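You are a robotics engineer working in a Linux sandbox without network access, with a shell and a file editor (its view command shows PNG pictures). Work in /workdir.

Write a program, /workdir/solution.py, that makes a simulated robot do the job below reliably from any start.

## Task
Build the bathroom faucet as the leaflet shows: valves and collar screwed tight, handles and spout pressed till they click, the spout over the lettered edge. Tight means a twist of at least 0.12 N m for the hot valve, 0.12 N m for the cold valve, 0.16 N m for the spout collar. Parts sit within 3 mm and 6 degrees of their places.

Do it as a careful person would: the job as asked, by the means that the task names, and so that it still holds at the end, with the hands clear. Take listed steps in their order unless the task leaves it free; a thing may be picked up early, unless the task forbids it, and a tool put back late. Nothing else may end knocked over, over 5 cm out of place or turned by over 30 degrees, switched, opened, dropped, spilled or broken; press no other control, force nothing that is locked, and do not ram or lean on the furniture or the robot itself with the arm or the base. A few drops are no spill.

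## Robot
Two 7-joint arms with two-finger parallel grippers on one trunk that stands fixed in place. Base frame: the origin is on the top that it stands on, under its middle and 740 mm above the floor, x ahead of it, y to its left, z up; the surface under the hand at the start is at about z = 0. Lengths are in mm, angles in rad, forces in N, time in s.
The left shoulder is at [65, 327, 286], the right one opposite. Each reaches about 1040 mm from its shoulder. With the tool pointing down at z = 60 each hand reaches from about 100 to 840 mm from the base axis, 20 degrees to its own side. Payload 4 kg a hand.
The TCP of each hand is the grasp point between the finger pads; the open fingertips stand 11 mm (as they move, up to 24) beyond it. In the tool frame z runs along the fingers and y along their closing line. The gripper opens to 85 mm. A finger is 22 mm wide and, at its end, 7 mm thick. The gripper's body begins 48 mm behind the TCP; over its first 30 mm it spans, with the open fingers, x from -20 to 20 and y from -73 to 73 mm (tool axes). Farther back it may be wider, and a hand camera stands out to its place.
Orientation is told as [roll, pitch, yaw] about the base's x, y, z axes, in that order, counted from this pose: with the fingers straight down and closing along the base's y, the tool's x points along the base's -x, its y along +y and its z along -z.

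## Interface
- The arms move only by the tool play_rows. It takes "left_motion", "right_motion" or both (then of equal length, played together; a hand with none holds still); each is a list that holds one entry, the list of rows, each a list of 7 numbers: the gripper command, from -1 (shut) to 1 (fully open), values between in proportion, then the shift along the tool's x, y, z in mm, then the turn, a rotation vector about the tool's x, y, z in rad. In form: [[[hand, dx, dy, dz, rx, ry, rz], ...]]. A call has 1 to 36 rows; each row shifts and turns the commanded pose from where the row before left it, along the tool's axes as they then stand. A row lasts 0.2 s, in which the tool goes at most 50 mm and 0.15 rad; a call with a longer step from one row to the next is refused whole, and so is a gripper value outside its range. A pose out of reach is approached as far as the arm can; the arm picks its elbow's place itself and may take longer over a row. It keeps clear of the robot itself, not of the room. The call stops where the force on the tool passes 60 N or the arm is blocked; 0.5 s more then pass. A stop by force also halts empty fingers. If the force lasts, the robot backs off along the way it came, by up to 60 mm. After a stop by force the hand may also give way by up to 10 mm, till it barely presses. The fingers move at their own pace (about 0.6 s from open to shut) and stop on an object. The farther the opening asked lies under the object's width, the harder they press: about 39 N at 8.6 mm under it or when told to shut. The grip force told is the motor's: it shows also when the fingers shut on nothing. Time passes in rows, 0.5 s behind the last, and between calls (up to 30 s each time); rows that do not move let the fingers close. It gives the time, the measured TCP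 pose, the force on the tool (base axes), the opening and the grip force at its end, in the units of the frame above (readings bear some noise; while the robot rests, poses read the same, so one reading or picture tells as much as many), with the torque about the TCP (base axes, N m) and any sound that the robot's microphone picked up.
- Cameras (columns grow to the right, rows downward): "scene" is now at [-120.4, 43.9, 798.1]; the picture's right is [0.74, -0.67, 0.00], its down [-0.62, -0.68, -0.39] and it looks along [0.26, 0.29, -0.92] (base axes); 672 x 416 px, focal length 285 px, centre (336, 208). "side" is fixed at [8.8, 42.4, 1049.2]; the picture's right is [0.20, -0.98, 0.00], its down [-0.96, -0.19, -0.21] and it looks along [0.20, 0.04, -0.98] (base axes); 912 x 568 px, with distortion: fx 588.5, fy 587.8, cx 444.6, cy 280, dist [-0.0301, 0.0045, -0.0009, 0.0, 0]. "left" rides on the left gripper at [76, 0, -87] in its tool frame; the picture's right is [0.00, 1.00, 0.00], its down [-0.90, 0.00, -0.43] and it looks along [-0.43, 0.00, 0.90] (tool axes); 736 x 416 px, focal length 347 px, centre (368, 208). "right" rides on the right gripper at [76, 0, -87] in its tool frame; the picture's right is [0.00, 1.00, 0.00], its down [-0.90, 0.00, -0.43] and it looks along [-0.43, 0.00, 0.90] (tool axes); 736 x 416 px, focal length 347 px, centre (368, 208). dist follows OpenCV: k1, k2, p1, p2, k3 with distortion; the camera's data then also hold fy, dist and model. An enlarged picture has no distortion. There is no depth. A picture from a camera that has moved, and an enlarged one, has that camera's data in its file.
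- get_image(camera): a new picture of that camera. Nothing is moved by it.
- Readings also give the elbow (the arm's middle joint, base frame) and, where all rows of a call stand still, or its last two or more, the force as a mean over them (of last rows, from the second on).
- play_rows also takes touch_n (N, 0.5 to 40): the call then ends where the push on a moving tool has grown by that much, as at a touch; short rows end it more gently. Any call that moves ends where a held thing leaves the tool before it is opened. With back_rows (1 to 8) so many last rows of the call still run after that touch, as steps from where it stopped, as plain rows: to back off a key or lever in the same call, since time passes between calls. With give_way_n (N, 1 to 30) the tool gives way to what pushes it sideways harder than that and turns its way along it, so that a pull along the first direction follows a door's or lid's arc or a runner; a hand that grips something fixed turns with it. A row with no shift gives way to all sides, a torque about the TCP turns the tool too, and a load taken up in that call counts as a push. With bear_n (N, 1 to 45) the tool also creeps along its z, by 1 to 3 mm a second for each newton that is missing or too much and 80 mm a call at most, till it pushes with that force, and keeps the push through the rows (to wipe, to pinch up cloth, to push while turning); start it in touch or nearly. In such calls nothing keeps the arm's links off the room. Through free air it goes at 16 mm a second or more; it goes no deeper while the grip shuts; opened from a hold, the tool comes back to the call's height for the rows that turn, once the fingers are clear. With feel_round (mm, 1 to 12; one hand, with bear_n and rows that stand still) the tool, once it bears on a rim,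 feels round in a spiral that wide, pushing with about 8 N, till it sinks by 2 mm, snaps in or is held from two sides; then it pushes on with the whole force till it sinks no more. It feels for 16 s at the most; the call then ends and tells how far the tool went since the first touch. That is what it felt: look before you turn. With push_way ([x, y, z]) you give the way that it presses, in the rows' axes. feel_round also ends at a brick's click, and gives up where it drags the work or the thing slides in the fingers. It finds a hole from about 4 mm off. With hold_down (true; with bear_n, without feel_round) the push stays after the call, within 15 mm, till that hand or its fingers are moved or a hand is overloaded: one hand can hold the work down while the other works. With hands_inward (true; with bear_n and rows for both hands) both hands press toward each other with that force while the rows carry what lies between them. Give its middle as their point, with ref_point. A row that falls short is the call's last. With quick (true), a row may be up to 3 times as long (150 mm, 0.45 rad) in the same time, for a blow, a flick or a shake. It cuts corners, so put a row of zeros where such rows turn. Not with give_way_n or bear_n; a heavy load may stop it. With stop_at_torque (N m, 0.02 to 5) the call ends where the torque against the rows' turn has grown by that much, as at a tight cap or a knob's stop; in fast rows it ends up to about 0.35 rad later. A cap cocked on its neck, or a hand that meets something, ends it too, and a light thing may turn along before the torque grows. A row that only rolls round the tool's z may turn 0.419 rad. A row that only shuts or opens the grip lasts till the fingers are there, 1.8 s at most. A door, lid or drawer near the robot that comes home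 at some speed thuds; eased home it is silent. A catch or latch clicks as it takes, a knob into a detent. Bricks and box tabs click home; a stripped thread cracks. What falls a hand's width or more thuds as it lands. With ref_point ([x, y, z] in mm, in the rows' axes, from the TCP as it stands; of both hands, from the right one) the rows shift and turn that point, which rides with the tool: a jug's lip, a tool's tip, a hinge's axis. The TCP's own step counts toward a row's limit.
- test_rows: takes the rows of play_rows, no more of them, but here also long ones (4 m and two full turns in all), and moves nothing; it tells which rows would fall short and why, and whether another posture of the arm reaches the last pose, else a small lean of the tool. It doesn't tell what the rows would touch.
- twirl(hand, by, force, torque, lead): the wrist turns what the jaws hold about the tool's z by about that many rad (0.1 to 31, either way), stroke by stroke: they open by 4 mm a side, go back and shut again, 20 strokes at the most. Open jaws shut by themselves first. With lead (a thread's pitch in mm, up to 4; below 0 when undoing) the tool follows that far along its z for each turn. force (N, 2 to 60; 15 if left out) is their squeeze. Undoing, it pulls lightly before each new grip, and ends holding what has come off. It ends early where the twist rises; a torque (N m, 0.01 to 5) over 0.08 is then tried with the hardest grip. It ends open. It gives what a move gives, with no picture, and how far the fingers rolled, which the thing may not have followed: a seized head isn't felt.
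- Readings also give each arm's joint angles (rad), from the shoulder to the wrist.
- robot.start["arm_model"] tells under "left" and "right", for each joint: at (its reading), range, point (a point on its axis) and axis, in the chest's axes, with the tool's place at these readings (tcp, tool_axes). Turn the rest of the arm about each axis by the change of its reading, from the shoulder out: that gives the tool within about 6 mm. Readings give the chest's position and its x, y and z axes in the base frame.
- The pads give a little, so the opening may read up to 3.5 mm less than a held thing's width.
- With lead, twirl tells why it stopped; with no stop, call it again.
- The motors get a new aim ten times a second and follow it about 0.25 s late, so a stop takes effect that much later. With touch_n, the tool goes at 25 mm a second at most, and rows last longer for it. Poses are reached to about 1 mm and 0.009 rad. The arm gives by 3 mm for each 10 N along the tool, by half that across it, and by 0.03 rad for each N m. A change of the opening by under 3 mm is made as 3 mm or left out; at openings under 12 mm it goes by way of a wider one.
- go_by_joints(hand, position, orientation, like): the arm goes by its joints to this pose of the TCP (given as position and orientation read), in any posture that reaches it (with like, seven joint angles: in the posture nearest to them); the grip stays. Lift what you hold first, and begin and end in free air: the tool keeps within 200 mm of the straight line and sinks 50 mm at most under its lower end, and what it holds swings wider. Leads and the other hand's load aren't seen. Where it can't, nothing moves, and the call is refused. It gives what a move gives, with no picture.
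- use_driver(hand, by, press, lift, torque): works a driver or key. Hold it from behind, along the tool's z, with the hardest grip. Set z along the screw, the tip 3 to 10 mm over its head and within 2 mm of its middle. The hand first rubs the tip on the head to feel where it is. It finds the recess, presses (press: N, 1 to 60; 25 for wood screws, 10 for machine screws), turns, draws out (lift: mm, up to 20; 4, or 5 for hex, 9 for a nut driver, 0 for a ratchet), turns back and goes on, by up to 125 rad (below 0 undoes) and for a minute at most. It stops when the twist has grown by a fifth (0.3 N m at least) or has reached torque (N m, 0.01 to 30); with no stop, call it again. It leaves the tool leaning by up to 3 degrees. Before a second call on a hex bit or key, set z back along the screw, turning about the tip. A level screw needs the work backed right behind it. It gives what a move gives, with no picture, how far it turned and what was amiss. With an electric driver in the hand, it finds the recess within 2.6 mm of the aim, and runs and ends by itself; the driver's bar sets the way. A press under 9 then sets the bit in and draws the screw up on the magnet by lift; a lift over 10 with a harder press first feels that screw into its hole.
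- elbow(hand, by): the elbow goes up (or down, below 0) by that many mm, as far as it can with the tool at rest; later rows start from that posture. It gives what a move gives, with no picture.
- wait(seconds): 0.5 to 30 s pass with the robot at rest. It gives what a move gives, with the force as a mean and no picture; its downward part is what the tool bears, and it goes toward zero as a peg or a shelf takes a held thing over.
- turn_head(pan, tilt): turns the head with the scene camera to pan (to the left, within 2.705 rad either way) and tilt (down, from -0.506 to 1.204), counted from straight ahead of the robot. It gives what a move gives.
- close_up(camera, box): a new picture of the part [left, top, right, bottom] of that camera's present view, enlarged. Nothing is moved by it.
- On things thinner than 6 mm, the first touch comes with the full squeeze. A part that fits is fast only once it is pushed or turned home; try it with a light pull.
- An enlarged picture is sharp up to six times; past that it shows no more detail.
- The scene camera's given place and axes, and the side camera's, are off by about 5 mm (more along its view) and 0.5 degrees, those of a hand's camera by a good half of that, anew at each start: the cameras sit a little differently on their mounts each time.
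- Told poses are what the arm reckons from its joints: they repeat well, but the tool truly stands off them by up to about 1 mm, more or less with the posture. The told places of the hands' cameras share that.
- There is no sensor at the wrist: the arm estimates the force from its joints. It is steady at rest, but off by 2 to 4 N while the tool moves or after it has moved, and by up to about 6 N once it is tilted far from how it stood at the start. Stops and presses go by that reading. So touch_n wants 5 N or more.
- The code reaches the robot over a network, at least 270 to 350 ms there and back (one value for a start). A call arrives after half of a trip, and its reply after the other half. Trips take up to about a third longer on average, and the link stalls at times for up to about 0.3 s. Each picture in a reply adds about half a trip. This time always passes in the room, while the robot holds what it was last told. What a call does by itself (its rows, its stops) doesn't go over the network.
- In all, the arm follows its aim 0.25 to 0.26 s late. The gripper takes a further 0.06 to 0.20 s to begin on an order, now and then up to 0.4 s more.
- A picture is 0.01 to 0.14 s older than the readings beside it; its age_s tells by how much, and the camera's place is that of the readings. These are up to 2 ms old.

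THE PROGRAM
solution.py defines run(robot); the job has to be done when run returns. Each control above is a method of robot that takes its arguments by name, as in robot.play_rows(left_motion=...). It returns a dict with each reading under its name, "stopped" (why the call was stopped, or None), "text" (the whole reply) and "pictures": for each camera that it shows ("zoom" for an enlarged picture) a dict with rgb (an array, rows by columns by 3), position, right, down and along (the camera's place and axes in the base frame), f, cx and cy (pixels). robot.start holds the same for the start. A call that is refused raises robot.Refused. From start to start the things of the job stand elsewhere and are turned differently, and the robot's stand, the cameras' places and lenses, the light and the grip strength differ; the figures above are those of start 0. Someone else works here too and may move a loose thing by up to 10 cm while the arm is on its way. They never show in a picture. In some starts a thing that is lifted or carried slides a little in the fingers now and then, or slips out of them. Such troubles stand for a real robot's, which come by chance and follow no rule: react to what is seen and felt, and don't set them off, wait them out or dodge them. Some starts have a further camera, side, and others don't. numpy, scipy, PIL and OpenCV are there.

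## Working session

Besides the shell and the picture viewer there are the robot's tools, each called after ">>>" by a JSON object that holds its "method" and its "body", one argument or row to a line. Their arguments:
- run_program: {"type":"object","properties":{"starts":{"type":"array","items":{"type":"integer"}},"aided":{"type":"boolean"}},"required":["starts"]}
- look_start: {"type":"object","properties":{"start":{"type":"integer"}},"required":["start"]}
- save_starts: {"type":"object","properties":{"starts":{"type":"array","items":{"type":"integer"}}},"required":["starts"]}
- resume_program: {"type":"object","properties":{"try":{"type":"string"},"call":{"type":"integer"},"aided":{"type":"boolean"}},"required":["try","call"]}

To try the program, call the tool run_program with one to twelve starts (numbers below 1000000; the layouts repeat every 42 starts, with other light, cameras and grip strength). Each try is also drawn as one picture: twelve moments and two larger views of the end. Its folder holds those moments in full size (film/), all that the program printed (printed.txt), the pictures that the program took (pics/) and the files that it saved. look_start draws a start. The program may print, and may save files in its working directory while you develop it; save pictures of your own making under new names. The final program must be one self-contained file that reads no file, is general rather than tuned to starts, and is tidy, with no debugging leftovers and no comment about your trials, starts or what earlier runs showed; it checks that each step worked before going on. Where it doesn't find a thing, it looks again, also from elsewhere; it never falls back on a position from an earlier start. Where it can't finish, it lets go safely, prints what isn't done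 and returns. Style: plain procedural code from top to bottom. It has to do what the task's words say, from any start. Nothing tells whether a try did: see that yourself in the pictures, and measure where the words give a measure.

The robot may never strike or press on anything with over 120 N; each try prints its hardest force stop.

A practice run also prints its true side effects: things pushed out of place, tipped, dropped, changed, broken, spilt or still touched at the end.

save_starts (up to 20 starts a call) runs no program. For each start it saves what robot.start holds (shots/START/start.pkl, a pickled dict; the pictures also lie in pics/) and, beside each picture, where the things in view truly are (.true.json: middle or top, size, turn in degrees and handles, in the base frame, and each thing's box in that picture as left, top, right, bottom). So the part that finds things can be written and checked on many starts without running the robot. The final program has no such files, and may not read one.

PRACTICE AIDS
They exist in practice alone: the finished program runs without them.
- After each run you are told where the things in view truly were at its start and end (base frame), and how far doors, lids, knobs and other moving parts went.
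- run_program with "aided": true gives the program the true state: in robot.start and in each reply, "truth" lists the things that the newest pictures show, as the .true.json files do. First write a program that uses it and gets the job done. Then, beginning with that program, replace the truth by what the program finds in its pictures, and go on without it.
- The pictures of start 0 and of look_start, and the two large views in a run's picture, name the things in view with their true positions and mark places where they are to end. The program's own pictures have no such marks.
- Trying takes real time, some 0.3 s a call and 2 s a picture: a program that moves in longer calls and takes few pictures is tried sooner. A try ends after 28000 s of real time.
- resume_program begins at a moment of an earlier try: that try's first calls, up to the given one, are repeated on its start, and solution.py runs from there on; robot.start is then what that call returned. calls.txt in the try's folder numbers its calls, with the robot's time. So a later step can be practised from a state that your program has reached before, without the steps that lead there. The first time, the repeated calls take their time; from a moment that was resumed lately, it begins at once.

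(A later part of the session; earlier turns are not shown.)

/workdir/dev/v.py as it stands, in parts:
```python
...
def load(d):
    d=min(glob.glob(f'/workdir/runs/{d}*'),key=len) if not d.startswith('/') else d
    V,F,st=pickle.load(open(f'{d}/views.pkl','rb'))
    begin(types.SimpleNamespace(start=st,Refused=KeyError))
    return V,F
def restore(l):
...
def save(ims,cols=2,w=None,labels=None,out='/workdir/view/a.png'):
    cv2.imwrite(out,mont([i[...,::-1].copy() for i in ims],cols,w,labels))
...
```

```bash
cd /workdir; head -3 runs/047_start214/calls.txt | cut -c1-200; python3 - <<'E'
import re,glob
for s in (200,203,206,209,213,214,217,221,225,232,240,248):
    L=open(f'runs/047_start{s}/calls.txt').read().splitlines()
    out=''
    for l in L:
        m=re.search(r'(play_rows|go_by_joints|get_image|close_up|turn_head|twirl|wait)',l)
        if not m: continue
        k=m.group(1)
        c={'play_rows':'.','go_by_joints':'j','get_image':'I','close_up':'c','turn_head':'H','twirl':'T','wait':'w'}[k]
        if 'bear_n' in l: c='B'
        elif 'touch_n' in l: c='t'
        out+=c
    print(s,len(out),out,'\n')
E
```

```text
1 0.2 s get_image
2 1.1 s close_up
3 6.1 s go_by_joints
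200 421 IcjjHIcHIccjjcjcjcjcjjjjcjcjcjc.jjjjIc......jjjjcc.....c.jjjjc..T.T.T.T.T.T.T.T.T.T.T.T.T.c.jjjjIc......jjcc.....c.jjjc..T.T.T.T.T.T.T.T.T.T.T.T.T.T.T.c.jjc..T.T.T.T.c.jjIc......jjcc.....c.jc..T.T.T.T.T.T.T.T.T.T.T.T.T.c.jjjjIc......jjcc.....c.jIc......jjc.jIc......jjcc.....c.jjjjIc......jjcc.....c.jc.......c.jjIc......jjcc.....c.jc......c.jjjjIc......jjcc....jcc........cjc.jjjjIc......jjjccjcc.....c.jcc.........cjcjj 

203 422 IcjjHIcHIcccccccccjjcjcjcjcjjjjcjcjcjcjjjjIjjI.jjjjIc........Ic.jjjjIc......jjcc.....c.jjjjc..T.T.T.T.T.T.T.T.T.T.T.T.T.T.c.jjjIc......jjcc.....c.jjjc..T.T.T.T.T.T.T.T.T.T.T.T.T.T.c.jjjjIc......jjjcc.....c.jjjjc..T.T.T.T.T.T.T.T.T.T.T.T.T.T.c.jjIc......jjjcc.....c.jIc......jjcc.....c.jjjjIc......jjcc.....c.jjjjc......c.jjjjjIc......jjcc.....c.jc......c.jjjIc......jjjcc.....cjc.jjjjIc......jjjcc.....c.jcc..........cjcjj 

206 412 IcjjHIcHIcccccccccjjcjcjcjcjjjjcjcjcjcjjIjjIjIjIjI.jIc......jjcc.....c.jjjjjc..T.T.T.T.T.T.T.T.T.T.T.T.T.c.jIc.jjjjIc......jjcc.....c.jjjjc..T.T.T.T.T.T.T.T.T.T.T.T.T.c.jjjjjIc......jjcc.....c.jjjjc..T.T.T.T.T.T.T.T.T.T.T.T.T.T.c.jjjjjjIc......jjcc.....c.jIc......jjcc.....c.jjjjjIc......jjcc.....c.jc.......c.jIc......jjcc....jcc.....c.jc........c.jjjjIc......jcc.....cjc.jjjjIc......jjcc.....c.jcc........cjcjj 

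209 413 IcjjHIcHIcccjjcjcjcjcjjjjcjcjcjc.jjjjIc......jjjjcc.....c.jjjc..T.T.T.T.T.T.T.T.T.T.T.T.T.T.T.c.jIc........Ic.jIc......jj.....jIc......jjcc.....c.jjjjc..T.T.T.T.T.T.T.T.T.T.T.T.T.c.jjjjIc......jjcc.....c.jjjjc..T.T.T.T.T.T.T.T.T.T.T.T.T.T.c.jjIc......jjjcc.....c.jjjjIc......jjcc.....c.jIc......jjcc.....c.jc......c.jjjjIc......jjcc.....c.jc........c.jjjIc......jcc.....cjc.jIc......jjjcc.....c.jcc..........cjcjj 

213 431 IcjjHIcHIccccccccccccjjcjcjcjcjjjjcjcjcjcjc.jjjIc.jIc......j.....jjIc......jjcc.....c.jjjc..T.T.T.T.T.T.T.T.T.T.T.T.T.T.T.c.jjjjjIc......jjj.....jIc......jjjjcc.....c.jjjc..T.T.T.T.T.T.T.T.T.T.T.T.T.T.c.jjjjIc......jjjcc.....c.jc..T.T.T.T.T.T.T.T.T.T.T.T.T.T.c.jjjjIc......jjcc.....c.jIc......jjcc.....c.jIc......jjcc.....c.jc.......c.jjIc......jjjcc.....c.jc......c.jjjIc......jjjcc.....cjc.jjIc......jjjcc.....c.jcc.........cjcjj 

214 500 IcjjjHIcHIcccccccccccjjcjcjcjcjjjjcjcjcjcjcjIjIjIjjIjjjjjjjjI.jjjjjjjjIc......jjjjcc.....c.jjc..T.T.T.T.T.T.T.T.T.T.T.T.T.c.jjIc......jjcc.....c.jjjjc..T.T.T.T.T.T.T.T.T.T.T.T.T.c.jjjjIc......jjc.jIc......jjjcc.....c.jjjjc..T.T.T.T.T.T.T.T.T.T.T.T.T.c.jIcjcIjHIc.jjIcjcjcjcjc.jIcjcIjHIc.jjIcjcjcjcjc.jIc......jjcc.....cjcI.jIc......jjcc.....cjjHIccccccccccccjIjI.jIc......jjcc.....c.jc.......c.jjjjIc......jjjcc.....c.jc.......c.jjjIc......jjjcc.....cjc.jjjjIc......jjcc....jcc.....c.jcc........cjcjj 

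217 397 IcjjHIcHIcccccccccjjcjcjcjcjjjjcjcjcjcjjI.jIc......jjcc.....c.jjjc..T.T.T.T.T.T.T.T.T.T.T.T.T.c.jjjIc........Ic.jIc......jjjjcc.....c.jjjc..T.T.T.T.T.T.T.T.T.T.T.T.T.T.T.T.c.jjjIc......jjcc.....c.jc..T.T.T.T.T.T.T.T.T.T.T.T.T.c.jjIc......jjcc.....c.jIc......jjcc.....c.jIc......jjcc.....c.jc.......c.jjjIc......jjcc.....c.jc.......c.jjjjIc......jjjcc.....cjc.jjIc......jjjcc.....c.jcc........cjcjj 

221 394 IcjjjHIcHIcjjcjcjcjcjjjjcjcjcjc.jIc......jj.....jIc......jjjjcc.....c.jjjc..T.T.T.T.T.T.T.T.T.T.T.T.T.T.c.jIc.jjjjjIc......jjcc.....c.jjjjc..T.T.T.T.T.T.T.T.T.T.T.T.T.c.jjjjIc......jjcc.....c.jjjjc..T.T.T.T.T.T.T.T.T.T.T.T.T.c.jjjIc......jjcc.....c.jIc......jjjcc.....c.jIc......jjcc.....c.jc........c.jjIc......jjcc.....c.jc.......c.jIc......jjjcc.....cjc.jIc......jjcc.....c.jcc.........cjcjj 

225 404 IcjjjHIcHIcccccccccjjcjcjcjcjjjjcjcjcjcjjjjI.jIc......jjcc.....cjc.jc..T.T.T.T.T.T.T.T.T.T.T.T.T.c.jjIc......jjcc....jcc.......jcc.....c.jjjjc..T.T.T.T.T.T.T.T.T.T.T.T.T.c.jjIc......jjjcc.....c.jc..T.T.T.T.T.T.T.T.T.T.T.T.T.c.jjjjIc......jjcc.....c.jjjjIc......jjcc.....c.jjIc......jjjcc.....c.jjjjc.......c.jjjjIc......jjcc.....c.jc.......c.jjIc......jjcc.....cjc.jjIc......jjjcc.....c.jcc.........cjcjj 

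232 476 IcjjHIcHIcjjcjcjcjcjjjjcjcjcjjc.jjIc......jjcc.....c.jjc..T.T.T.T.T.T.T.T.T.T.T.T.T.T.c.jjjIc......jj.....jjjjjIc......jjjcc....jcc.....cjc.jjjjc..T.T.T.T.T.T.T.T.T.T.T.T.T.T.c.jjjjIc......jjcc.....c.jjc..T.T.T.T.T.T.T.T.T.T.T.T.T.c.jjjjIc......jjc.jIc.jIc......jjj.....jjjjIc......jj.....jjIc......jjjc.jIc......jjcc.....c.jIc......jjcc.....c.jjjIc......jjjcc.....c.jc.....c.jIc......jjcc.....c.jc.......c.jjIc......jjjcc.....cjc.jjIc......jjcc....jcc.....c.jcc.........cjcjj 

240 413 IcjjHIcHIcccccjjcjcjcjcjjjjcjcjcjc.jjjjIc......j.....jjIc......jjjcc.....c.jjjjc..T.T.T.T.T.T.T.T.T.T.T.T.T.c.jjIc........Ic.jjIc......jjjcc.....c.jjjjc..T.T.T.T.T.T.T.T.T.T.T.T.T.c.jjjjIc......jjcc.....c.jjjjc..T.T.T.T.T.T.T.T.T.T.T.T.T.c.jjjjIc......jjcc.....c.jjjjIc......jjcc.....c.jIc......jjcc.....c.jc......c.jIc......jjcc.....c.jc.......c.jjjjIc......jjcc.....cjc.jjjjIc......jjjcc.....c.jcc.........cjcjj 

248 425 IcjjHIcHIcccccjjcjcjcjcjjjjcjcjcjc.jIc......jjjjcc.....c.jjjjjjc..T.T.T.T.T.T.T.T.T.T.T.T.T.c.jjjIc........Ic.jjjjIc......jjjjcc.....c.jjjjc..T.T.T.T.T.T.T.T.T.T.T.T.T.T.T.T.c.jjc..T.T.T.T.c.jjjjIc......jjcc.....c.jjjjc..T.T.T.T.T.T.T.T.T.T.T.T.T.T.c.jjjjjIc......jjcc.....c.jIc......jjcc.....c.jjjjjIc......jjcc.....c.jc.......c.jIc......jjcc.....c.jc.......c.jjjjIc......jcc.....cjc.jjjjIc......jjcc.....c.jcc.........cjcjj 
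```

```bash
cd /workdir; for s in 214 232 200; do ls runs/047_start$s/pics | grep png | tr '\n' ' ' | cut -c1-2600; echo; echo; done; cat dev/mont.py; sed -n 205,345p runs/047_start214/calls.txt | awk '{printf "%s:%s ", $1, $4}'
```

```text
000_left.png 000_right.png 000_scene.png 000_side.png 001_scene.png 002_zoom.png 009_scene.png 010_zoom.png 013_scene.png 014_zoom.png 015_zoom.png 016_zoom.png 018_zoom.png 019_zoom.png 020_zoom.png 021_zoom.png 022_zoom.png 024_zoom.png 025_zoom.png 026_zoom.png 031_zoom.png 034_zoom.png 037_zoom.png 040_zoom.png 048_zoom.png 051_zoom.png 054_zoom.png 057_zoom.png 060_zoom.png 063_right.png 065_right.png 068_right.png 072_right.png 085_right.png 098_left.png 099_zoom.png 112_zoom.png 113_zoom.png 119_zoom.png 124_zoom.png 160_zoom.png 164_left.png 165_zoom.png 175_zoom.png 176_zoom.png 182_zoom.png 189_zoom.png 223_zoom.png 229_left.png 230_zoom.png 239_zoom.png 243_left.png 244_zoom.png 254_zoom.png 255_zoom.png 261_zoom.png 268_zoom.png 300_zoom.png 303_right.png 304_zoom.png 307_zoom.png 308_right.png 311_scene.png 312_zoom.png 316_right.png 317_zoom.png 319_zoom.png 321_zoom.png 323_zoom.png 325_zoom.png 328_right.png 329_zoom.png 331_zoom.png 332_right.png 336_scene.png 337_zoom.png 341_right.png 342_zoom.png 344_zoom.png 346_zoom.png 348_zoom.png 350_zoom.png 353_right.png 354_zoom.png 364_zoom.png 365_zoom.png 371_zoom.png 373_zoom.png 374_right.png 377_right.png 378_zoom.png 387_zoom.png 388_zoom.png 394_zoom.png 399_scene.png 400_zoom.png 401_zoom.png 402_zoom.png 403_zoom.png 404_zoom.png 405_zoom.png 406_zoom.png 407_zoom.png 408_zoom.png 409_zoom.png 410_zoom.png 411_zoom.png 413_left.png 415_left.png 418_left.png 419_zoom.png 428_zoom.png 429_zoom.png 436_zoom.png 439_zoom.png 447_zoom.png 453_right.png 454_zoom.png 464_zoom.png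 465_zoom.png 472_zoom.png 475_zoom.png 483_zoom.png 488_right.png 489_zoom.png 499_zoom.png 500_zoom.png 507_zoom.png 509_zoom.png 515_left.png 516_zoom.png 525_zoom.png 526_zoom.png 532_zoom.png 533_zoom.png 539_zoom.png 542_zoom.png 543_zoom.png 553_zoom.png 555_zoom.png 


000_left.png 000_right.png 000_scene.png 000_side.png 001_scene.png 002_zoom.png 007_scene.png 008_zoom.png 010_scene.png 011_zoom.png 015_zoom.png 018_zoom.png 021_zoom.png 023_zoom.png 031_zoom.png 034_zoom.png 036_zoom.png 041_zoom.png 047_right.png 048_zoom.png 059_zoom.png 061_zoom.png 068_zoom.png 073_zoom.png 116_zoom.png 121_right.png 122_zoom.png 143_left.png 144_zoom.png 155_zoom.png 156_zoom.png 162_zoom.png 163_zoom.png 170_zoom.png 172_zoom.png 179_zoom.png 215_zoom.png 221_right.png 222_zoom.png 232_zoom.png 233_zoom.png 239_zoom.png 243_zoom.png 277_zoom.png 283_left.png 284_zoom.png 293_zoom.png 296_left.png 297_zoom.png 301_left.png 302_zoom.png 322_right.png 323_zoom.png 339_right.png 340_zoom.png 351_zoom.png 354_right.png 355_zoom.png 364_zoom.png 365_zoom.png 371_zoom.png 375_right.png 376_zoom.png 385_zoom.png 386_zoom.png 392_zoom.png 397_right.png 398_zoom.png 409_zoom.png 410_zoom.png 416_zoom.png 419_zoom.png 425_zoom.png 428_right.png 429_zoom.png 439_zoom.png 440_zoom.png 446_zoom.png 449_zoom.png 457_zoom.png 461_right.png 462_zoom.png 472_zoom.png 473_zoom.png 480_zoom.png 482_zoom.png 486_right.png 487_zoom.png 496_zoom.png 497_zoom.png 503_zoom.png 504_zoom.png 510_zoom.png 513_zoom.png 514_zoom.png 525_zoom.png 527_zoom.png 


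000_left.png 000_right.png 000_scene.png 000_side.png 001_scene.png 002_zoom.png 008_scene.png 009_zoom.png 011_scene.png 012_zoom.png 013_zoom.png 018_zoom.png 021_zoom.png 024_zoom.png 027_zoom.png 034_zoom.png 037_zoom.png 040_zoom.png 043_zoom.png 051_left.png 052_zoom.png 066_zoom.png 067_zoom.png 074_zoom.png 082_zoom.png 122_zoom.png 129_left.png 130_zoom.png 140_zoom.png 141_zoom.png 148_zoom.png 153_zoom.png 194_zoom.png 198_zoom.png 211_zoom.png 215_left.png 216_zoom.png 226_zoom.png 227_zoom.png 233_zoom.png 236_zoom.png 269_zoom.png 275_right.png 276_zoom.png 285_zoom.png 286_zoom.png 292_zoom.png 296_right.png 297_zoom.png 306_zoom.png 309_right.png 310_zoom.png 319_zoom.png 320_zoom.png 327_zoom.png 333_left.png 334_zoom.png 343_zoom.png 344_zoom.png 350_zoom.png 353_zoom.png 362_zoom.png 366_left.png 367_zoom.png 376_zoom.png 377_zoom.png 383_zoom.png 386_zoom.png 394_zoom.png 400_right.png 401_zoom.png 410_zoom.png 411_zoom.png 417_zoom.png 418_zoom.png 428_zoom.png 430_zoom.png 436_left.png 437_zoom.png 447_zoom.png 448_zoom.png 450_zoom.png 451_zoom.png 457_zoom.png 460_zoom.png 461_zoom.png 472_zoom.png 474_zoom.png 


import sys,cv2,numpy as np
def mont(ims,cols,w=None,labels=None):
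    if w: ims=[cv2.resize(i,(w,int(i.shape[0]*w/i.shape[1])),interpolation=cv2.INTER_AREA if w<i.shape[1] else cv2.INTER_CUBIC) for i in ims]
    H=max(i.shape[0] for i in ims);W=max(i.shape[1] for i in ims)
    rows=(len(ims)+cols-1)//cols
    o=np.zeros((rows*H,cols*W,3),np.uint8)
    for k,i in enumerate(ims):
        r,c=divmod(k,cols);o[r*H:r*H+i.shape[0],c*W:c*W+i.shape[1]]=i
        if labels: cv2.putText(o,str(labels[k]),(c*W+4,r*H+16),0,0.5,(0,255,255),1,cv2.LINE_AA)
    return o
if __name__=='__main__':
    out,cols,w=sys.argv[1],int(sys.argv[2]),int(sys.argv[3])
    fs=sys.argv[4:]
    cv2.imwrite(out,mont([cv2.imread(f) for f in fs],cols,w or None,[f[-28:] for f in fs]))
205:play_rows 206:go_by_joints 207:go_by_joints 208:go_by_joints 209:close_up 210:close_up 211:play_rows 212:play_rows 213:play_rows 214:play_rows 215:play_rows 216:close_up 217:play_rows 218:go_by_joints 219:go_by_joints 220:go_by_joints 221:go_by_joints 222:close_up 223:play_rows 224:play_rows 225:twirl 226:play_rows 227:twirl 228:play_rows 229:twirl 230:play_rows 231:twirl 232:play_rows 233:twirl 234:play_rows 235:twirl 236:play_rows 237:twirl 238:play_rows 239:twirl 240:play_rows 241:twirl 242:play_rows 243:twirl 244:play_rows 245:twirl 246:play_rows 247:twirl 248:play_rows 249:twirl 250:play_rows 251:close_up 252:play_rows 253:go_by_joints 254:get_image 255:close_up 256:go_by_joints 257:close_up 258:get_image 259:go_by_joints 260:turn_head 261:get_image 262:close_up 263:play_rows 264:go_by_joints 265:go_by_joints 266:get_image 267:close_up 268:go_by_joints 269:close_up 270:go_by_joints 271:close_up 272:go_by_joints 273:close_up 274:go_by_joints 275:close_up 276:play_rows 277:go_by_joints 278:get_image 279:close_up 280:go_by_joints 281:close_up 282:get_image 283:go_by_joints 284:turn_head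 285:get_image 286:close_up 287:play_rows 288:go_by_joints 289:go_by_joints 290:get_image 291:close_up 292:go_by_joints 293:close_up 294:go_by_joints 295:close_up 296:go_by_joints 297:close_up 298:go_by_joints 299:close_up 300:play_rows 301:go_by_joints 302:get_image 303:close_up 304:play_rows 305:play_rows 306:play_rows 307:play_rows 308:play_rows 309:play_rows 310:go_by_joints 311:go_by_joints 312:close_up 313:close_up 314:play_rows 315:play_rows 316:play_rows 317:play_rows 318:play_rows 319:close_up 320:go_by_joints 321:close_up 322:get_image 323:play_rows 324:go_by_joints 325:get_image 326:close_up 327:play_rows 328:play_rows 329:play_rows 330:play_rows 331:play_rows 332:play_rows 333:go_by_joints 334:go_by_joints 335:close_up 336:close_up 337:play_rows 338:play_rows 339:play_rows 340:play_rows 341:play_rows 342:close_up 343:go_by_joints 344:go_by_joints 345:turn_head 
```

```bash
cd /workdir/runs/047_start214/pics; python3 /workdir/dev/mont.py /workdir/view/a.png 4 440 229_left.png 230_zoom.png 239_zoom.png 243_left.png 303_right.png 304_zoom.png 307_zoom.png 308_right.png 312_zoom.png 316_right.png 317_zoom.png 319_zoom.png 328_right.png 329_zoom.png 337_zoom.png 341_right.png 353_right.png 354_zoom.png 364_zoom.png 371_zoom.png 373_zoom.png 374_right.png 377_right.png 394_zoom.png; cd ../../047_start232/pics; python3 /workdir/dev/mont.py /workdir/view/b.png 4 440 121_right.png 143_left.png 156_zoom.png 163_zoom.png 283_left.png 284_zoom.png 293_zoom.png 296_left.png 301_left.png 302_zoom.png 322_right.png 323_zoom.png 339_right.png 340_zoom.png 351_zoom.png 354_right.png 355_zoom.png 364_zoom.png 371_zoom.png 375_right.png
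```

```text
(no output)
```

View /workdir/view/a.png

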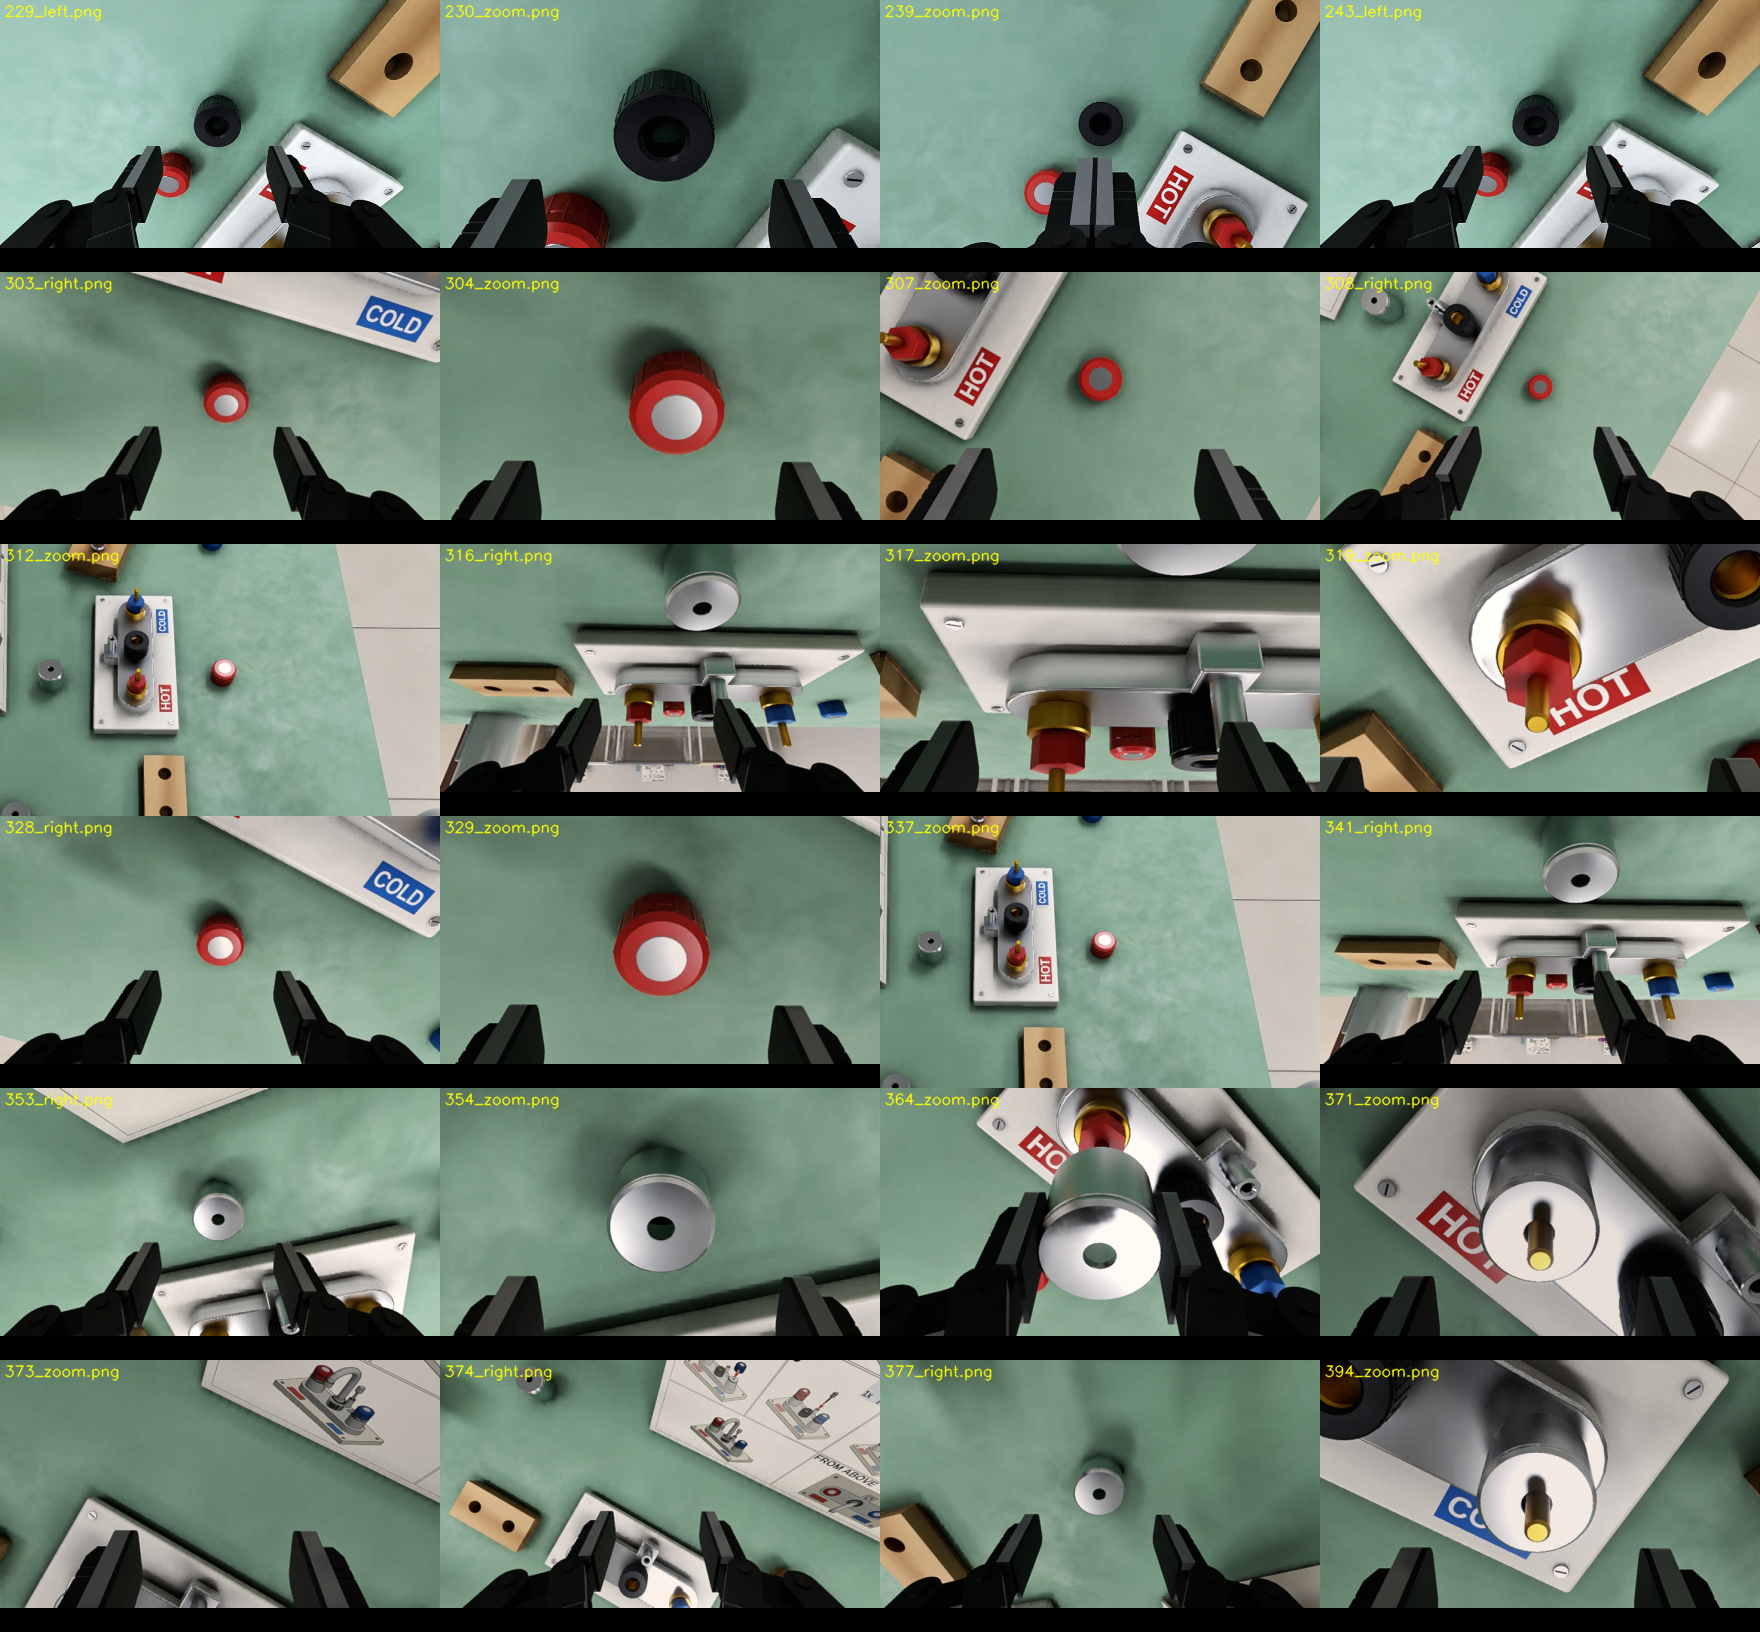

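View /workdir/view/b.png

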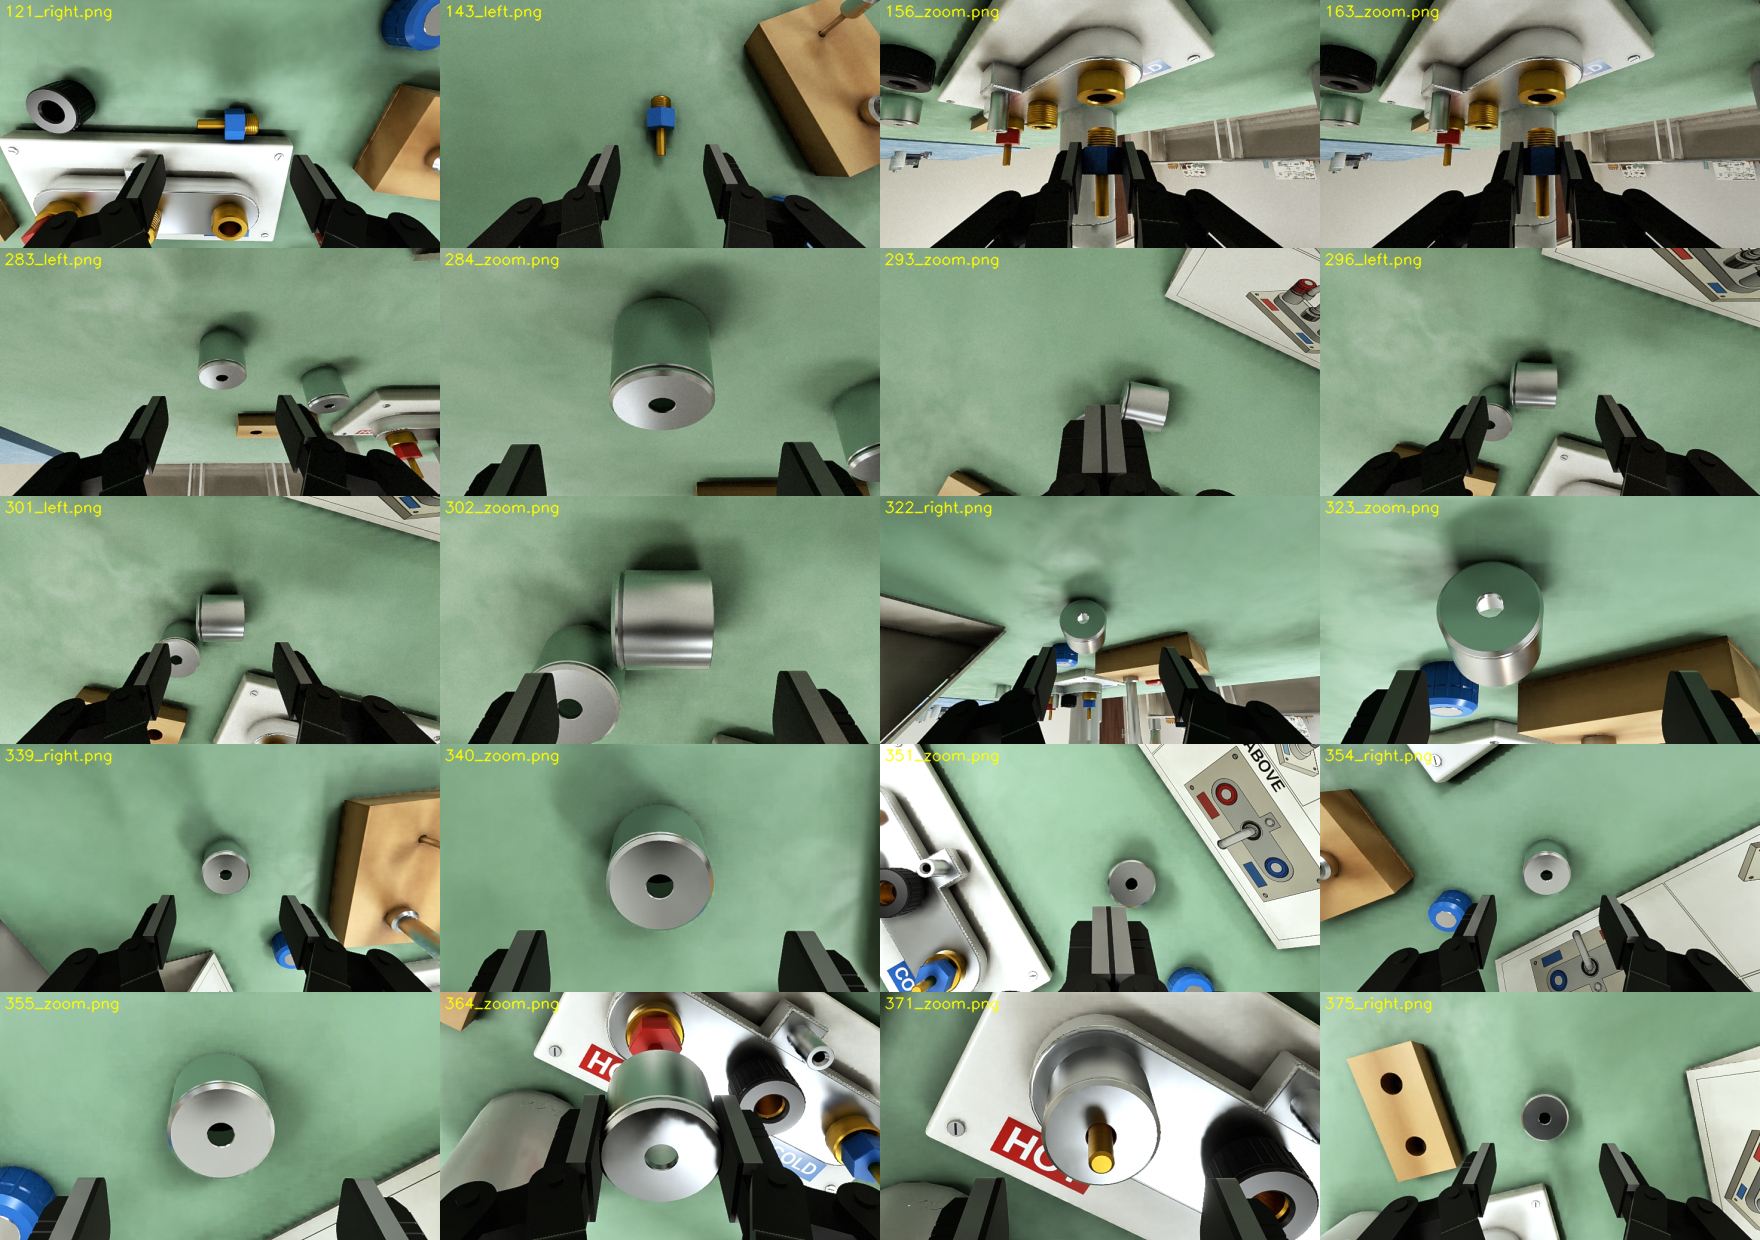

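```bash
cd /workdir; cd runs/047_start200/pics; python3 /workdir/dev/mont.py /workdir/view/a.png 4 440 296_right.png 297_zoom.png 306_zoom.png 309_right.png 447_zoom.png 448_zoom.png 450_zoom.png 451_zoom.png; cd /workdir; cat dev/v.py; cat dev/w14.py; cat dev/exp_j.py; cat dev/build.sh
```

```text
from offline import *
def load(d):
    d=min(glob.glob(f'/workdir/runs/{d}*'),key=len) if not d.startswith('/') else d
    V,F,st=pickle.load(open(f'{d}/views.pkl','rb'))
    begin(types.SimpleNamespace(start=st,Refused=KeyError))
    return V,F
def restore(l):
    rgb=cv2.imdecode(l['jpg'],1)[...,::-1].copy(); p=l['pose']
    v=view_of(dict(position=p[:3,3],right=p[:3,0],down=p[:3,1],along=p[:3,2],f=l['f'],rgb=rgb,cx=l['middle'][0]+.5,cy=l['middle'][1]+.5))
    v.tool=l['tool']; v.hiding=l['hiding']
    S.now=dict(S.now)
    for h in HANDS: S.now[h+'_joint angles']=l['q'][h]; S.now[h+'_gripper_width']=l['w'][h]
    S.things=dict(l['things']); S.mount=dict(l['mount']); S.toppled=set(l['toppled']); S.table=l['table']
    S.held=l['held'] and SimpleNamespace(**l['held'])
    if l['tool'] is not None: S.aim[l['tag']]=l['tool']
    return v
def draw(im,v,n,pose,col=(255,0,255),cam=None):
    if cam is not None: v=SimpleNamespace(**{**vars(v),'pose':cam})
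    P,_=outline(kind_of(n),apply(inverse(pose),v.pose[:3,3])); P=apply(pose,P); P=P[unhidden(P,v.pose[:3,3],solids_of(n,pose))]
    for w in project(v,P):
        if abs(w).max()<5000: cv2.circle(im,(int(w[0]*16),int(w[1]*16)),16,col,-1,cv2.LINE_AA,4)
def save(ims,cols=2,w=None,labels=None,out='/workdir/view/a.png'):
    cv2.imwrite(out,mont([i[...,::-1].copy() for i in ims],cols,w,labels))
if __name__=='__main__':
    V,F=load(sys.argv[1]); ims=[]; ks=[int(k) for k in sys.argv[2].split(',')]
    for k in ks:
        v=restore(V[k]); im=v.rgb.copy(); any_=False
        if 'raw' not in sys.argv:
          for f in F:
            if f['n']==k and f.get('quality',1)>=0: draw(im,v,f['name'],f['pose'],cam=f['cam']); any_=True
          if not any_ and 'plate' in S.things: draw(im,v,'plate',S.things['plate'],(255,255,0))
        ims.append(im)
    save(ims,2 if len(ims)<5 else 3,None if len(ims)<5 else 600,ks)
from v import *
ims=[];L=[]
for run,ks in (('044_start170',(0,1,2,3,4)),('045_start186',(0,))):
    V,F=load(run)
    for k in ks:
        v=restore(V[k]); im=v.rgb.copy()
        for f in F:
            if f['n']==k and f.get('quality',0)>.33 and f['name']=='rod': draw(im,v,f['name'],f['pose'],cam=f['cam'])
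        ims.append(im); L.append(f'{run[4:]} {k} t{V[k]["clock"]:.0f}')
save(ims,3,500,L)

_deliver_plain = deliver
_DROPPED = set()
def deliver(name):
    held = S.held
    if name not in _DROPPED and not held.rests:
        _DROPPED.add(name); hand = held.hand
        rng = np.random.default_rng(int(abs(S.robot.start['left_position'][0]) * 10) + len(_DROPPED))
        place = set_down(name, held, *seat_poses(name))
        if place:
            park(other(hand))
            way = [joints(hand)] + route(hand, place.posture, present_balls(hand), things_about() + robot_about(hand) + S.fences + S.bumps)
            lines = [joint_line(a, b) for a, b in zip(way, way[1:])]
            left = int(sum(map(len, lines)) * rng.uniform(0, 0.5))
            for q in lines:
                hop(hand, q[min(left, len(q) - 1)]); left -= len(q)
                if left < 0: break
            say('DROP', name, tool_pose(hand)[:3, 3])
            set_opening(hand, held.grip.width + 14); set_opening(hand, 0)
    _deliver_plain(name)
#!/bin/bash
# usage: build.sh [extra files]
cd /workdir; cat src/*.py "$@" > solution.py; python3 -m py_compile solution.py
```

View /workdir/view/a.png

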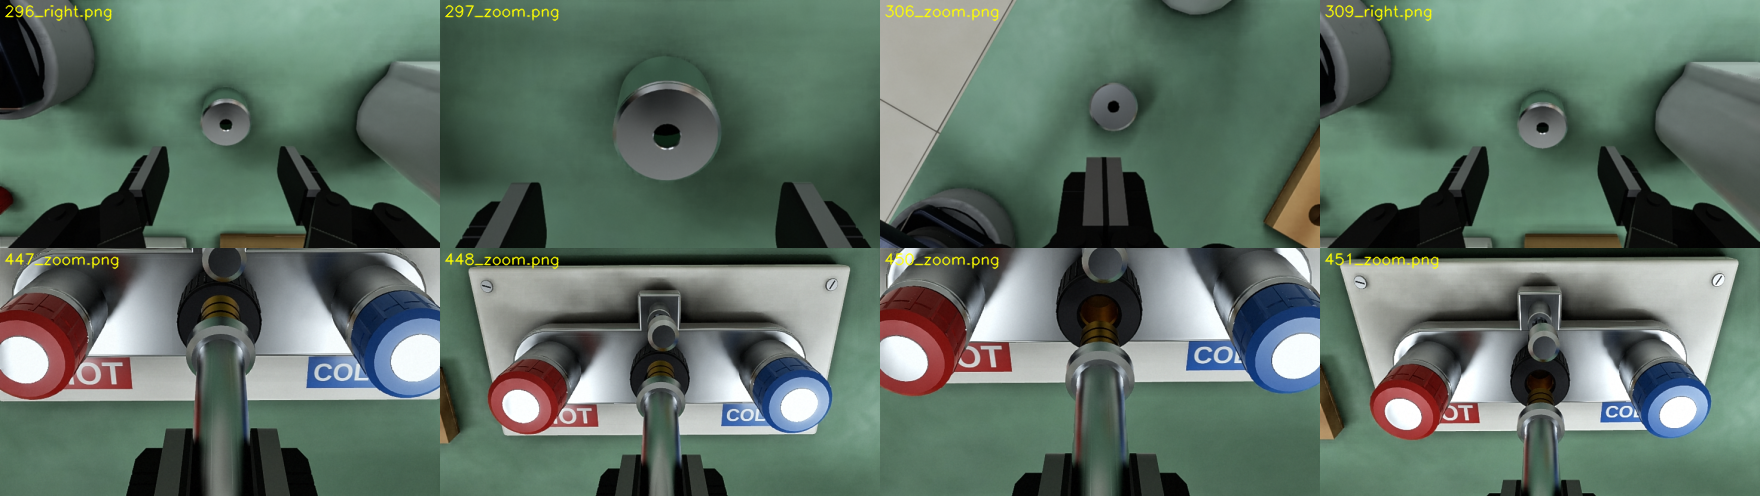

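```bash
cd /workdir/dev; cat offline.py | head -20; cat dbg.py | head -80; cat > x1.py <<'E'
from v import *
for run in ('044_start170','046_start168'):
    V,F=load(run)
    print(run,len(V))
    ims=[];L=[]
    for k,l in enumerate(V):
        fs=[f for f in F if f['n']==k and f['name']=='rod' and 'quality' in f]
        if fs:
            f=max(fs,key=lambda f:f['quality'])
            print(k,l['tag'],round(l['f']),'t%.0f'%l['clock'],'q%.2f'%f['quality'],f['pose'][:3,3].round(),f['pose'][:3,2].round(2))
        if k>24: break
E
python3 x1.py; tail -5 ../runs/044_start170/printed.txt ../runs/046_start168/printed.txt | cut -c1-200
```

```text
import sys,pickle,json,glob,types,time
sys.path.insert(0,'/workdir/dev')
src=''.join(open(f).read() for f in sorted(glob.glob('/workdir/src/*.py')))+open('/workdir/dev/dbg.py').read()
open('/tmp/allsrc.py','w').write(src)
exec(compile(src,'/tmp/allsrc.py','exec'))
from mont import mont
def load_start(s):
    r=types.SimpleNamespace(start=pickle.load(open(f'/workdir/shots/{s}/start.pkl','rb')),Refused=KeyError)
    begin(r);T={}
    for f in sorted(glob.glob(f'/workdir/shots/{s}/pics/*.true.json')):
        for t in json.load(open(f))['things']: T[(t['name'],tuple(t['centre']))]=t
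    return r,true_things(T.values())


import pickle
GRAINS['spout end'] = GRAINS['spout']
np.set_printoptions(precision=2, suppress=True, linewidth=170)
def extra(r):
    return ' | '.join(l for l in r['text'].split('\n') if not l.startswith(('clock', 'left_', 'right_', 'chest', 'head', 'left joints', 'right joints', 'truth')))
def brief(h, tag=''):
    r = S.now
    print(tag, f"t{r['clock']:.1f} p{r[h+'_position']} o{r[h+'_orientation']} F{r[h+'_force']} T{r[h+'_ft_torque']} w{r[h+'_gripper_width']} g{r[h+'_grip_force']} q7={joints(h)[6]}", extra(r))
def truth(name):
    return [t for t in S.robot.get_image(camera='scene')['truth'] if t['name'] == name]
def true_things(T):
    things = {}
    for t in T:
        n, c, yaw = t['name'], np.array(t['centre']), math.radians(t['yaw'])
        if n.endswith('valve'):
            tl = math.radians(t['tilt']); a = np.array([math.sin(yaw)*math.sin(tl), -math.cos(yaw)*math.sin(tl), math.cos(tl)])
            yy = unit(np.cross(Z, a)) if tl > .1 else Y; things[n] = frame(c - 26*a - [0, 0, .5], np.c_[np.cross(yy, a), yy, a])
        elif n == 'valve cover': things['second cover' if 'first cover' in things else 'first cover'] = flat(*c[:2])
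        elif n.endswith('handle'): things[n.split()[0] + ' handle'] = flat(*c[:2])
        elif n == 'spout collar': things['collar'] = flat(*c[:2])
        elif n == 'plug rod': things['rod'] = flat(*c[:2], 0, 4)
        elif n == 'faucet spout': things['spout'] = flat(*c[:2], yaw - math.pi/2, 5) @ frame((-34, 0, 0))
        elif n == 'leaflet': things[n] = flat(*c[:2], yaw + math.pi/2) @ frame((-96, 0, 0))
        else: things[n] = flat(*c[:2], yaw + math.pi/2)
    if 'valve block' in things:
        things['plate'] = things['valve block'] @ frame((40, -235, 0)); things['wall'] = things['plate'] @ frame((470, 0, 0))
    return things
def ps(P): return f"{P[:3,3].round(1)} z{(P[:3,2]*1000).round()} y{heading(P[:3,0]):.2f}"
LINES=[]
def say(*a, quiet=False):
    LINES.append(f"{S.now['clock']:.0f} " + ' '.join(f'{x:.2f}' if isinstance(x, float) else str(x) for x in a))
    if getattr(S, 'loud', 0): print(LINES[-1])
VIEWS=[]; FOUND=[]
def _log(name, view, found=0):
    if not getattr(S, 'saving', 0): return
    if found == 0:
        view.n = len(VIEWS); say('   view', view.n, name)
        VIEWS.append(dict(tag=name, pose=view.pose, tool=getattr(view, 'tool', None), f=view.f, middle=view.middle, jpg=cv2.imencode('.jpg', view.rgb[..., ::-1], [1, 95])[1], things=dict(S.things), q={h: joints(h) for h in HANDS}, w={h: opening(h) for h in HANDS}, mount=dict(S.mount), clock=S.now['clock'], held=S.held and dict(vars(S.held)), hiding=view.hiding, toppled=set(S.toppled), table=getattr(S, 'table', None), plates=dict(S.plates), offsets={h: list(o) for h, o in S.offsets.items()}, done=list(S.done), head_error=S.head_error, fences=S.fences, truth=S.now.get('truth'), last_seen=dict(S.last_seen)))
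    elif found is not None:
        FOUND.append(dict(name=name, n=view.n, cam=view.pose, **{k: v for k, v in vars(found).items()}))
        if getattr(found, 'quality', 0) > .25: say('     found', name, round(found.quality, 2), middle_of(name, found.pose).round())
S.log = _log
NOTES=[]
def note(what, **k):
    NOTES.append(dict(what=what, clock=S.now['clock'], things=dict(S.things), q={h: joints(h) for h in HANDS}, w={h: opening(h) for h in HANDS}, held=S.held and dict(vars(S.held)), **k)); say('   note', len(NOTES) - 1, what)
_call = call
def call(control, **a):
    r = _call(control, **a); t = extra(r); t = re.sub(r'stops so far[^|]*\|?', '', t)
    odd = re.search('leant|thud|crack|left the tool|out of reach|blocked|fell short', t) or (r.get('stopped') and control != 'twirl' and 'as was asked' not in t and 'sank and bears' not in t)
    if odd: say('ODD', control, {k: v for k, v in a.items() if 'motion' not in k and k not in ('position', 'orientation', 'like')}, t[:200])
    return r
_run = run
def run(robot):
    import time
    S.saving = 1; t = time.process_time()
    try: _run(robot)
    except Exception:
        import traceback; say('CRASH', traceback.format_exc()); print('CRASH', traceback.format_exc().split('\n')[-2])
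    finally:
        say('cpu', time.process_time() - t)
        open('say.txt', 'w').write('\n'.join(LINES))
        pickle.dump((VIEWS, FOUND, {k: ({c: dict(p, rgb=p['rgb'].shape) for c, p in v.items()} if k == 'pictures' else v) for k, v in S.robot.start.items()}), open('views.pkl', 'wb'))
        pickle.dump(NOTES, open('notes.pkl', 'wb'))
044_start170 232
0 left 623 t1373 q0.37 [402. -80.   1.] [-0.5  -0.86  0.08]
1 left 347 t1373 q0.40 [397. -85.  42.] [-0.39 -0.72 -0.58]
2 left 623 t1384 q0.42 [ 286. -156.    5.] [0. 0. 1.]
3 left 347 t1384 q0.38 [ 287. -164.    4.] [0. 0. 1.]
4 left 547 t1399 q0.34 [338. -13.  38.] [0.06 1.   0.08]
5 left 347 t1399 q0.37 [336. 185.  22.] [ 0.01 -1.    0.08]
6 left 548 t1415 q0.34 [338. -14.  38.] [0.04 1.   0.08]
7 left 347 t1415 q0.36 [335. 184.  22.] [ 0.02 -1.    0.08]
8 right 551 t1440 q0.41 [336. -12.  50.] [-0.01  0.89 -0.46]
9 right 347 t1454 q0.39 [340.  62.  38.] [-0.06 -0.99  0.08]
10 right 814 t1454 q0.31 [342.  63.  38.] [-0.11 -0.99  0.08]
11 right 1070 t1463 q0.00 [340.  80.  38.] [-0.  0.  1.]
12 right 1068 t1465 q0.00 [340.  80.  38.] [-0.  0.  1.]
13 right 1071 t1472 q0.00 [340.  80.  38.] [ 0. -0.  1.]
14 right 628 t1474 q0.34 [343. 145.  37.] [ 0.12 -0.99  0.08]
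15 right 347 t1474 q0.50 [401. -80.  22.] [-0.48 -0.87  0.08]
16 right 628 t1487 q0.39 [ 323. -142.    5.] [0. 0. 1.]
17 right 347 t1487 q0.37 [ 322. -143.    4.] [0. 0. 1.]
18 right 552 t1502 q0.40 [343.  46.  25.] [-0.2  -0.91  0.37]
19 right 347 t1502 q0.37 [337. 184.  21.] [ 0.03 -1.    0.08]
20 right 551 t1518 q0.24 [ 271. -154.   -2.] [0.78 0.4  0.48]
21 right 347 t1518 q0.30 [ 256. -160.   21.] [0.84 0.54 0.08]
22 right 550 t1531 q0.32 [ 285. -161.   78.] [ 0.66  0.5  -0.57]
23 right 347 t1531 q0.36 [522. -37.   2.] [-0.    1.    0.08]
25 scene 864 t1548 q0.27 [268.  91.  65.] [ 0.86  0.34 -0.37]
046_start168 246
0 right 347 t1813 q0.40 [233. 159.   8.] [0.23 0.93 0.29]
1 right 824 t1813 q0.31 [235. 202.  38.] [ 0.07 -0.99  0.08]
2 right 1090 t1823 q0.00 [241. 231.  35.] [-0.    0.01  1.  ]
3 right 1086 t1830 q0.29 [239. 231.  35.] [-0.  0.  1.]
4 right 1090 t1836 q0.00 [239. 231.  39.] [-0.02  0.    1.  ]
5 right 635 t1838 q0.37 [258. 247.  38.] [-0.36  0.93  0.08]
6 right 347 t1838 q0.44 [246. 297.  38.] [ 0.06 -0.99  0.08]
8 right 811 t1856 q0.40 [241. 303.  38.] [ 0.04 -1.    0.08]
9 right 1086 t1862 q0.00 [240. 230.  38.] [0. 0. 1.]
10 right 1089 t1868 q0.07 [240. 230.  38.] [-0.  0.  1.]
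11 right 1088 t1873 q0.26 [240. 230.  38.] [-0. -0.  1.]
12 right 634 t1876 q0.46 [233. 141.  21.] [0.17 0.98 0.08]
14 right 833 t1887 q0.53 [256. 151.  38.] [0.07 0.99 0.08]
16 right 840 t1899 q0.39 [235. 159.  38.] [-0.    1.    0.08]
17 right 1089 t1906 q0.00 [240. 230.  38.] [-0. -0.  1.]
18 right 1087 t1910 q0.27 [240. 230.  38.] [ 0. -0.  1.]
19 left 1101 t1924 q0.31 [240. 231.  36.] [0.01 0.01 1.  ]
20 left 640 t1932 q0.38 [191. 303.  39.] [ 0.5  -0.87  0.08]
21 left 347 t1932 q0.37 [247. 253.  20.] [-0.24  0.97  0.08]
22 left 564 t1949 q0.33 [201.  19.   9.] [ 0.6  -0.15  0.78]
23 left 347 t1949 q0.32 [236. 345.  21.] [ 0.09 -0.99  0.08]
24 right 559 t1973 q0.29 [197.  -8.  71.] [ 0.75  0.29 -0.6 ]
25 right 347 t1973 q0.35 [191. 301.  38.] [ 0.56 -0.82  0.08]tail: option used in invalid context -- 5
```

```bash
cd /workdir/dev; cat > x2.py <<'E'
from v import *
ims=[];L=[]
for run,ks in (('044_start170',(0,1,14,15,16,17)),('046_start168',(0,1,2,5,6,12))):
    V,F=load(run)
    for k in ks:
        v=restore(V[k]); im=v.rgb.copy()
        ims.append(im); L.append(f'{run[4:]} {k}')
save(ims,3,600,L)
E
python3 x2.py; cat ../runs/046_start168/printed.txt | cut -c1-200; ls ../runs/046_start168 ../runs/044_start170
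```

```text
Stopped: the rod could not be fitted (no hand can get at the rod). Not done: rod, spout.
../runs/044_start170:
calls.txt
film
film.png
notes.pkl
pics
printed.txt
say.txt
solution.py
views.pkl

../runs/046_start168:
calls.txt
film
film.png
notes.pkl
pics
printed.txt
say.txt
solution.py
views.pkl
```

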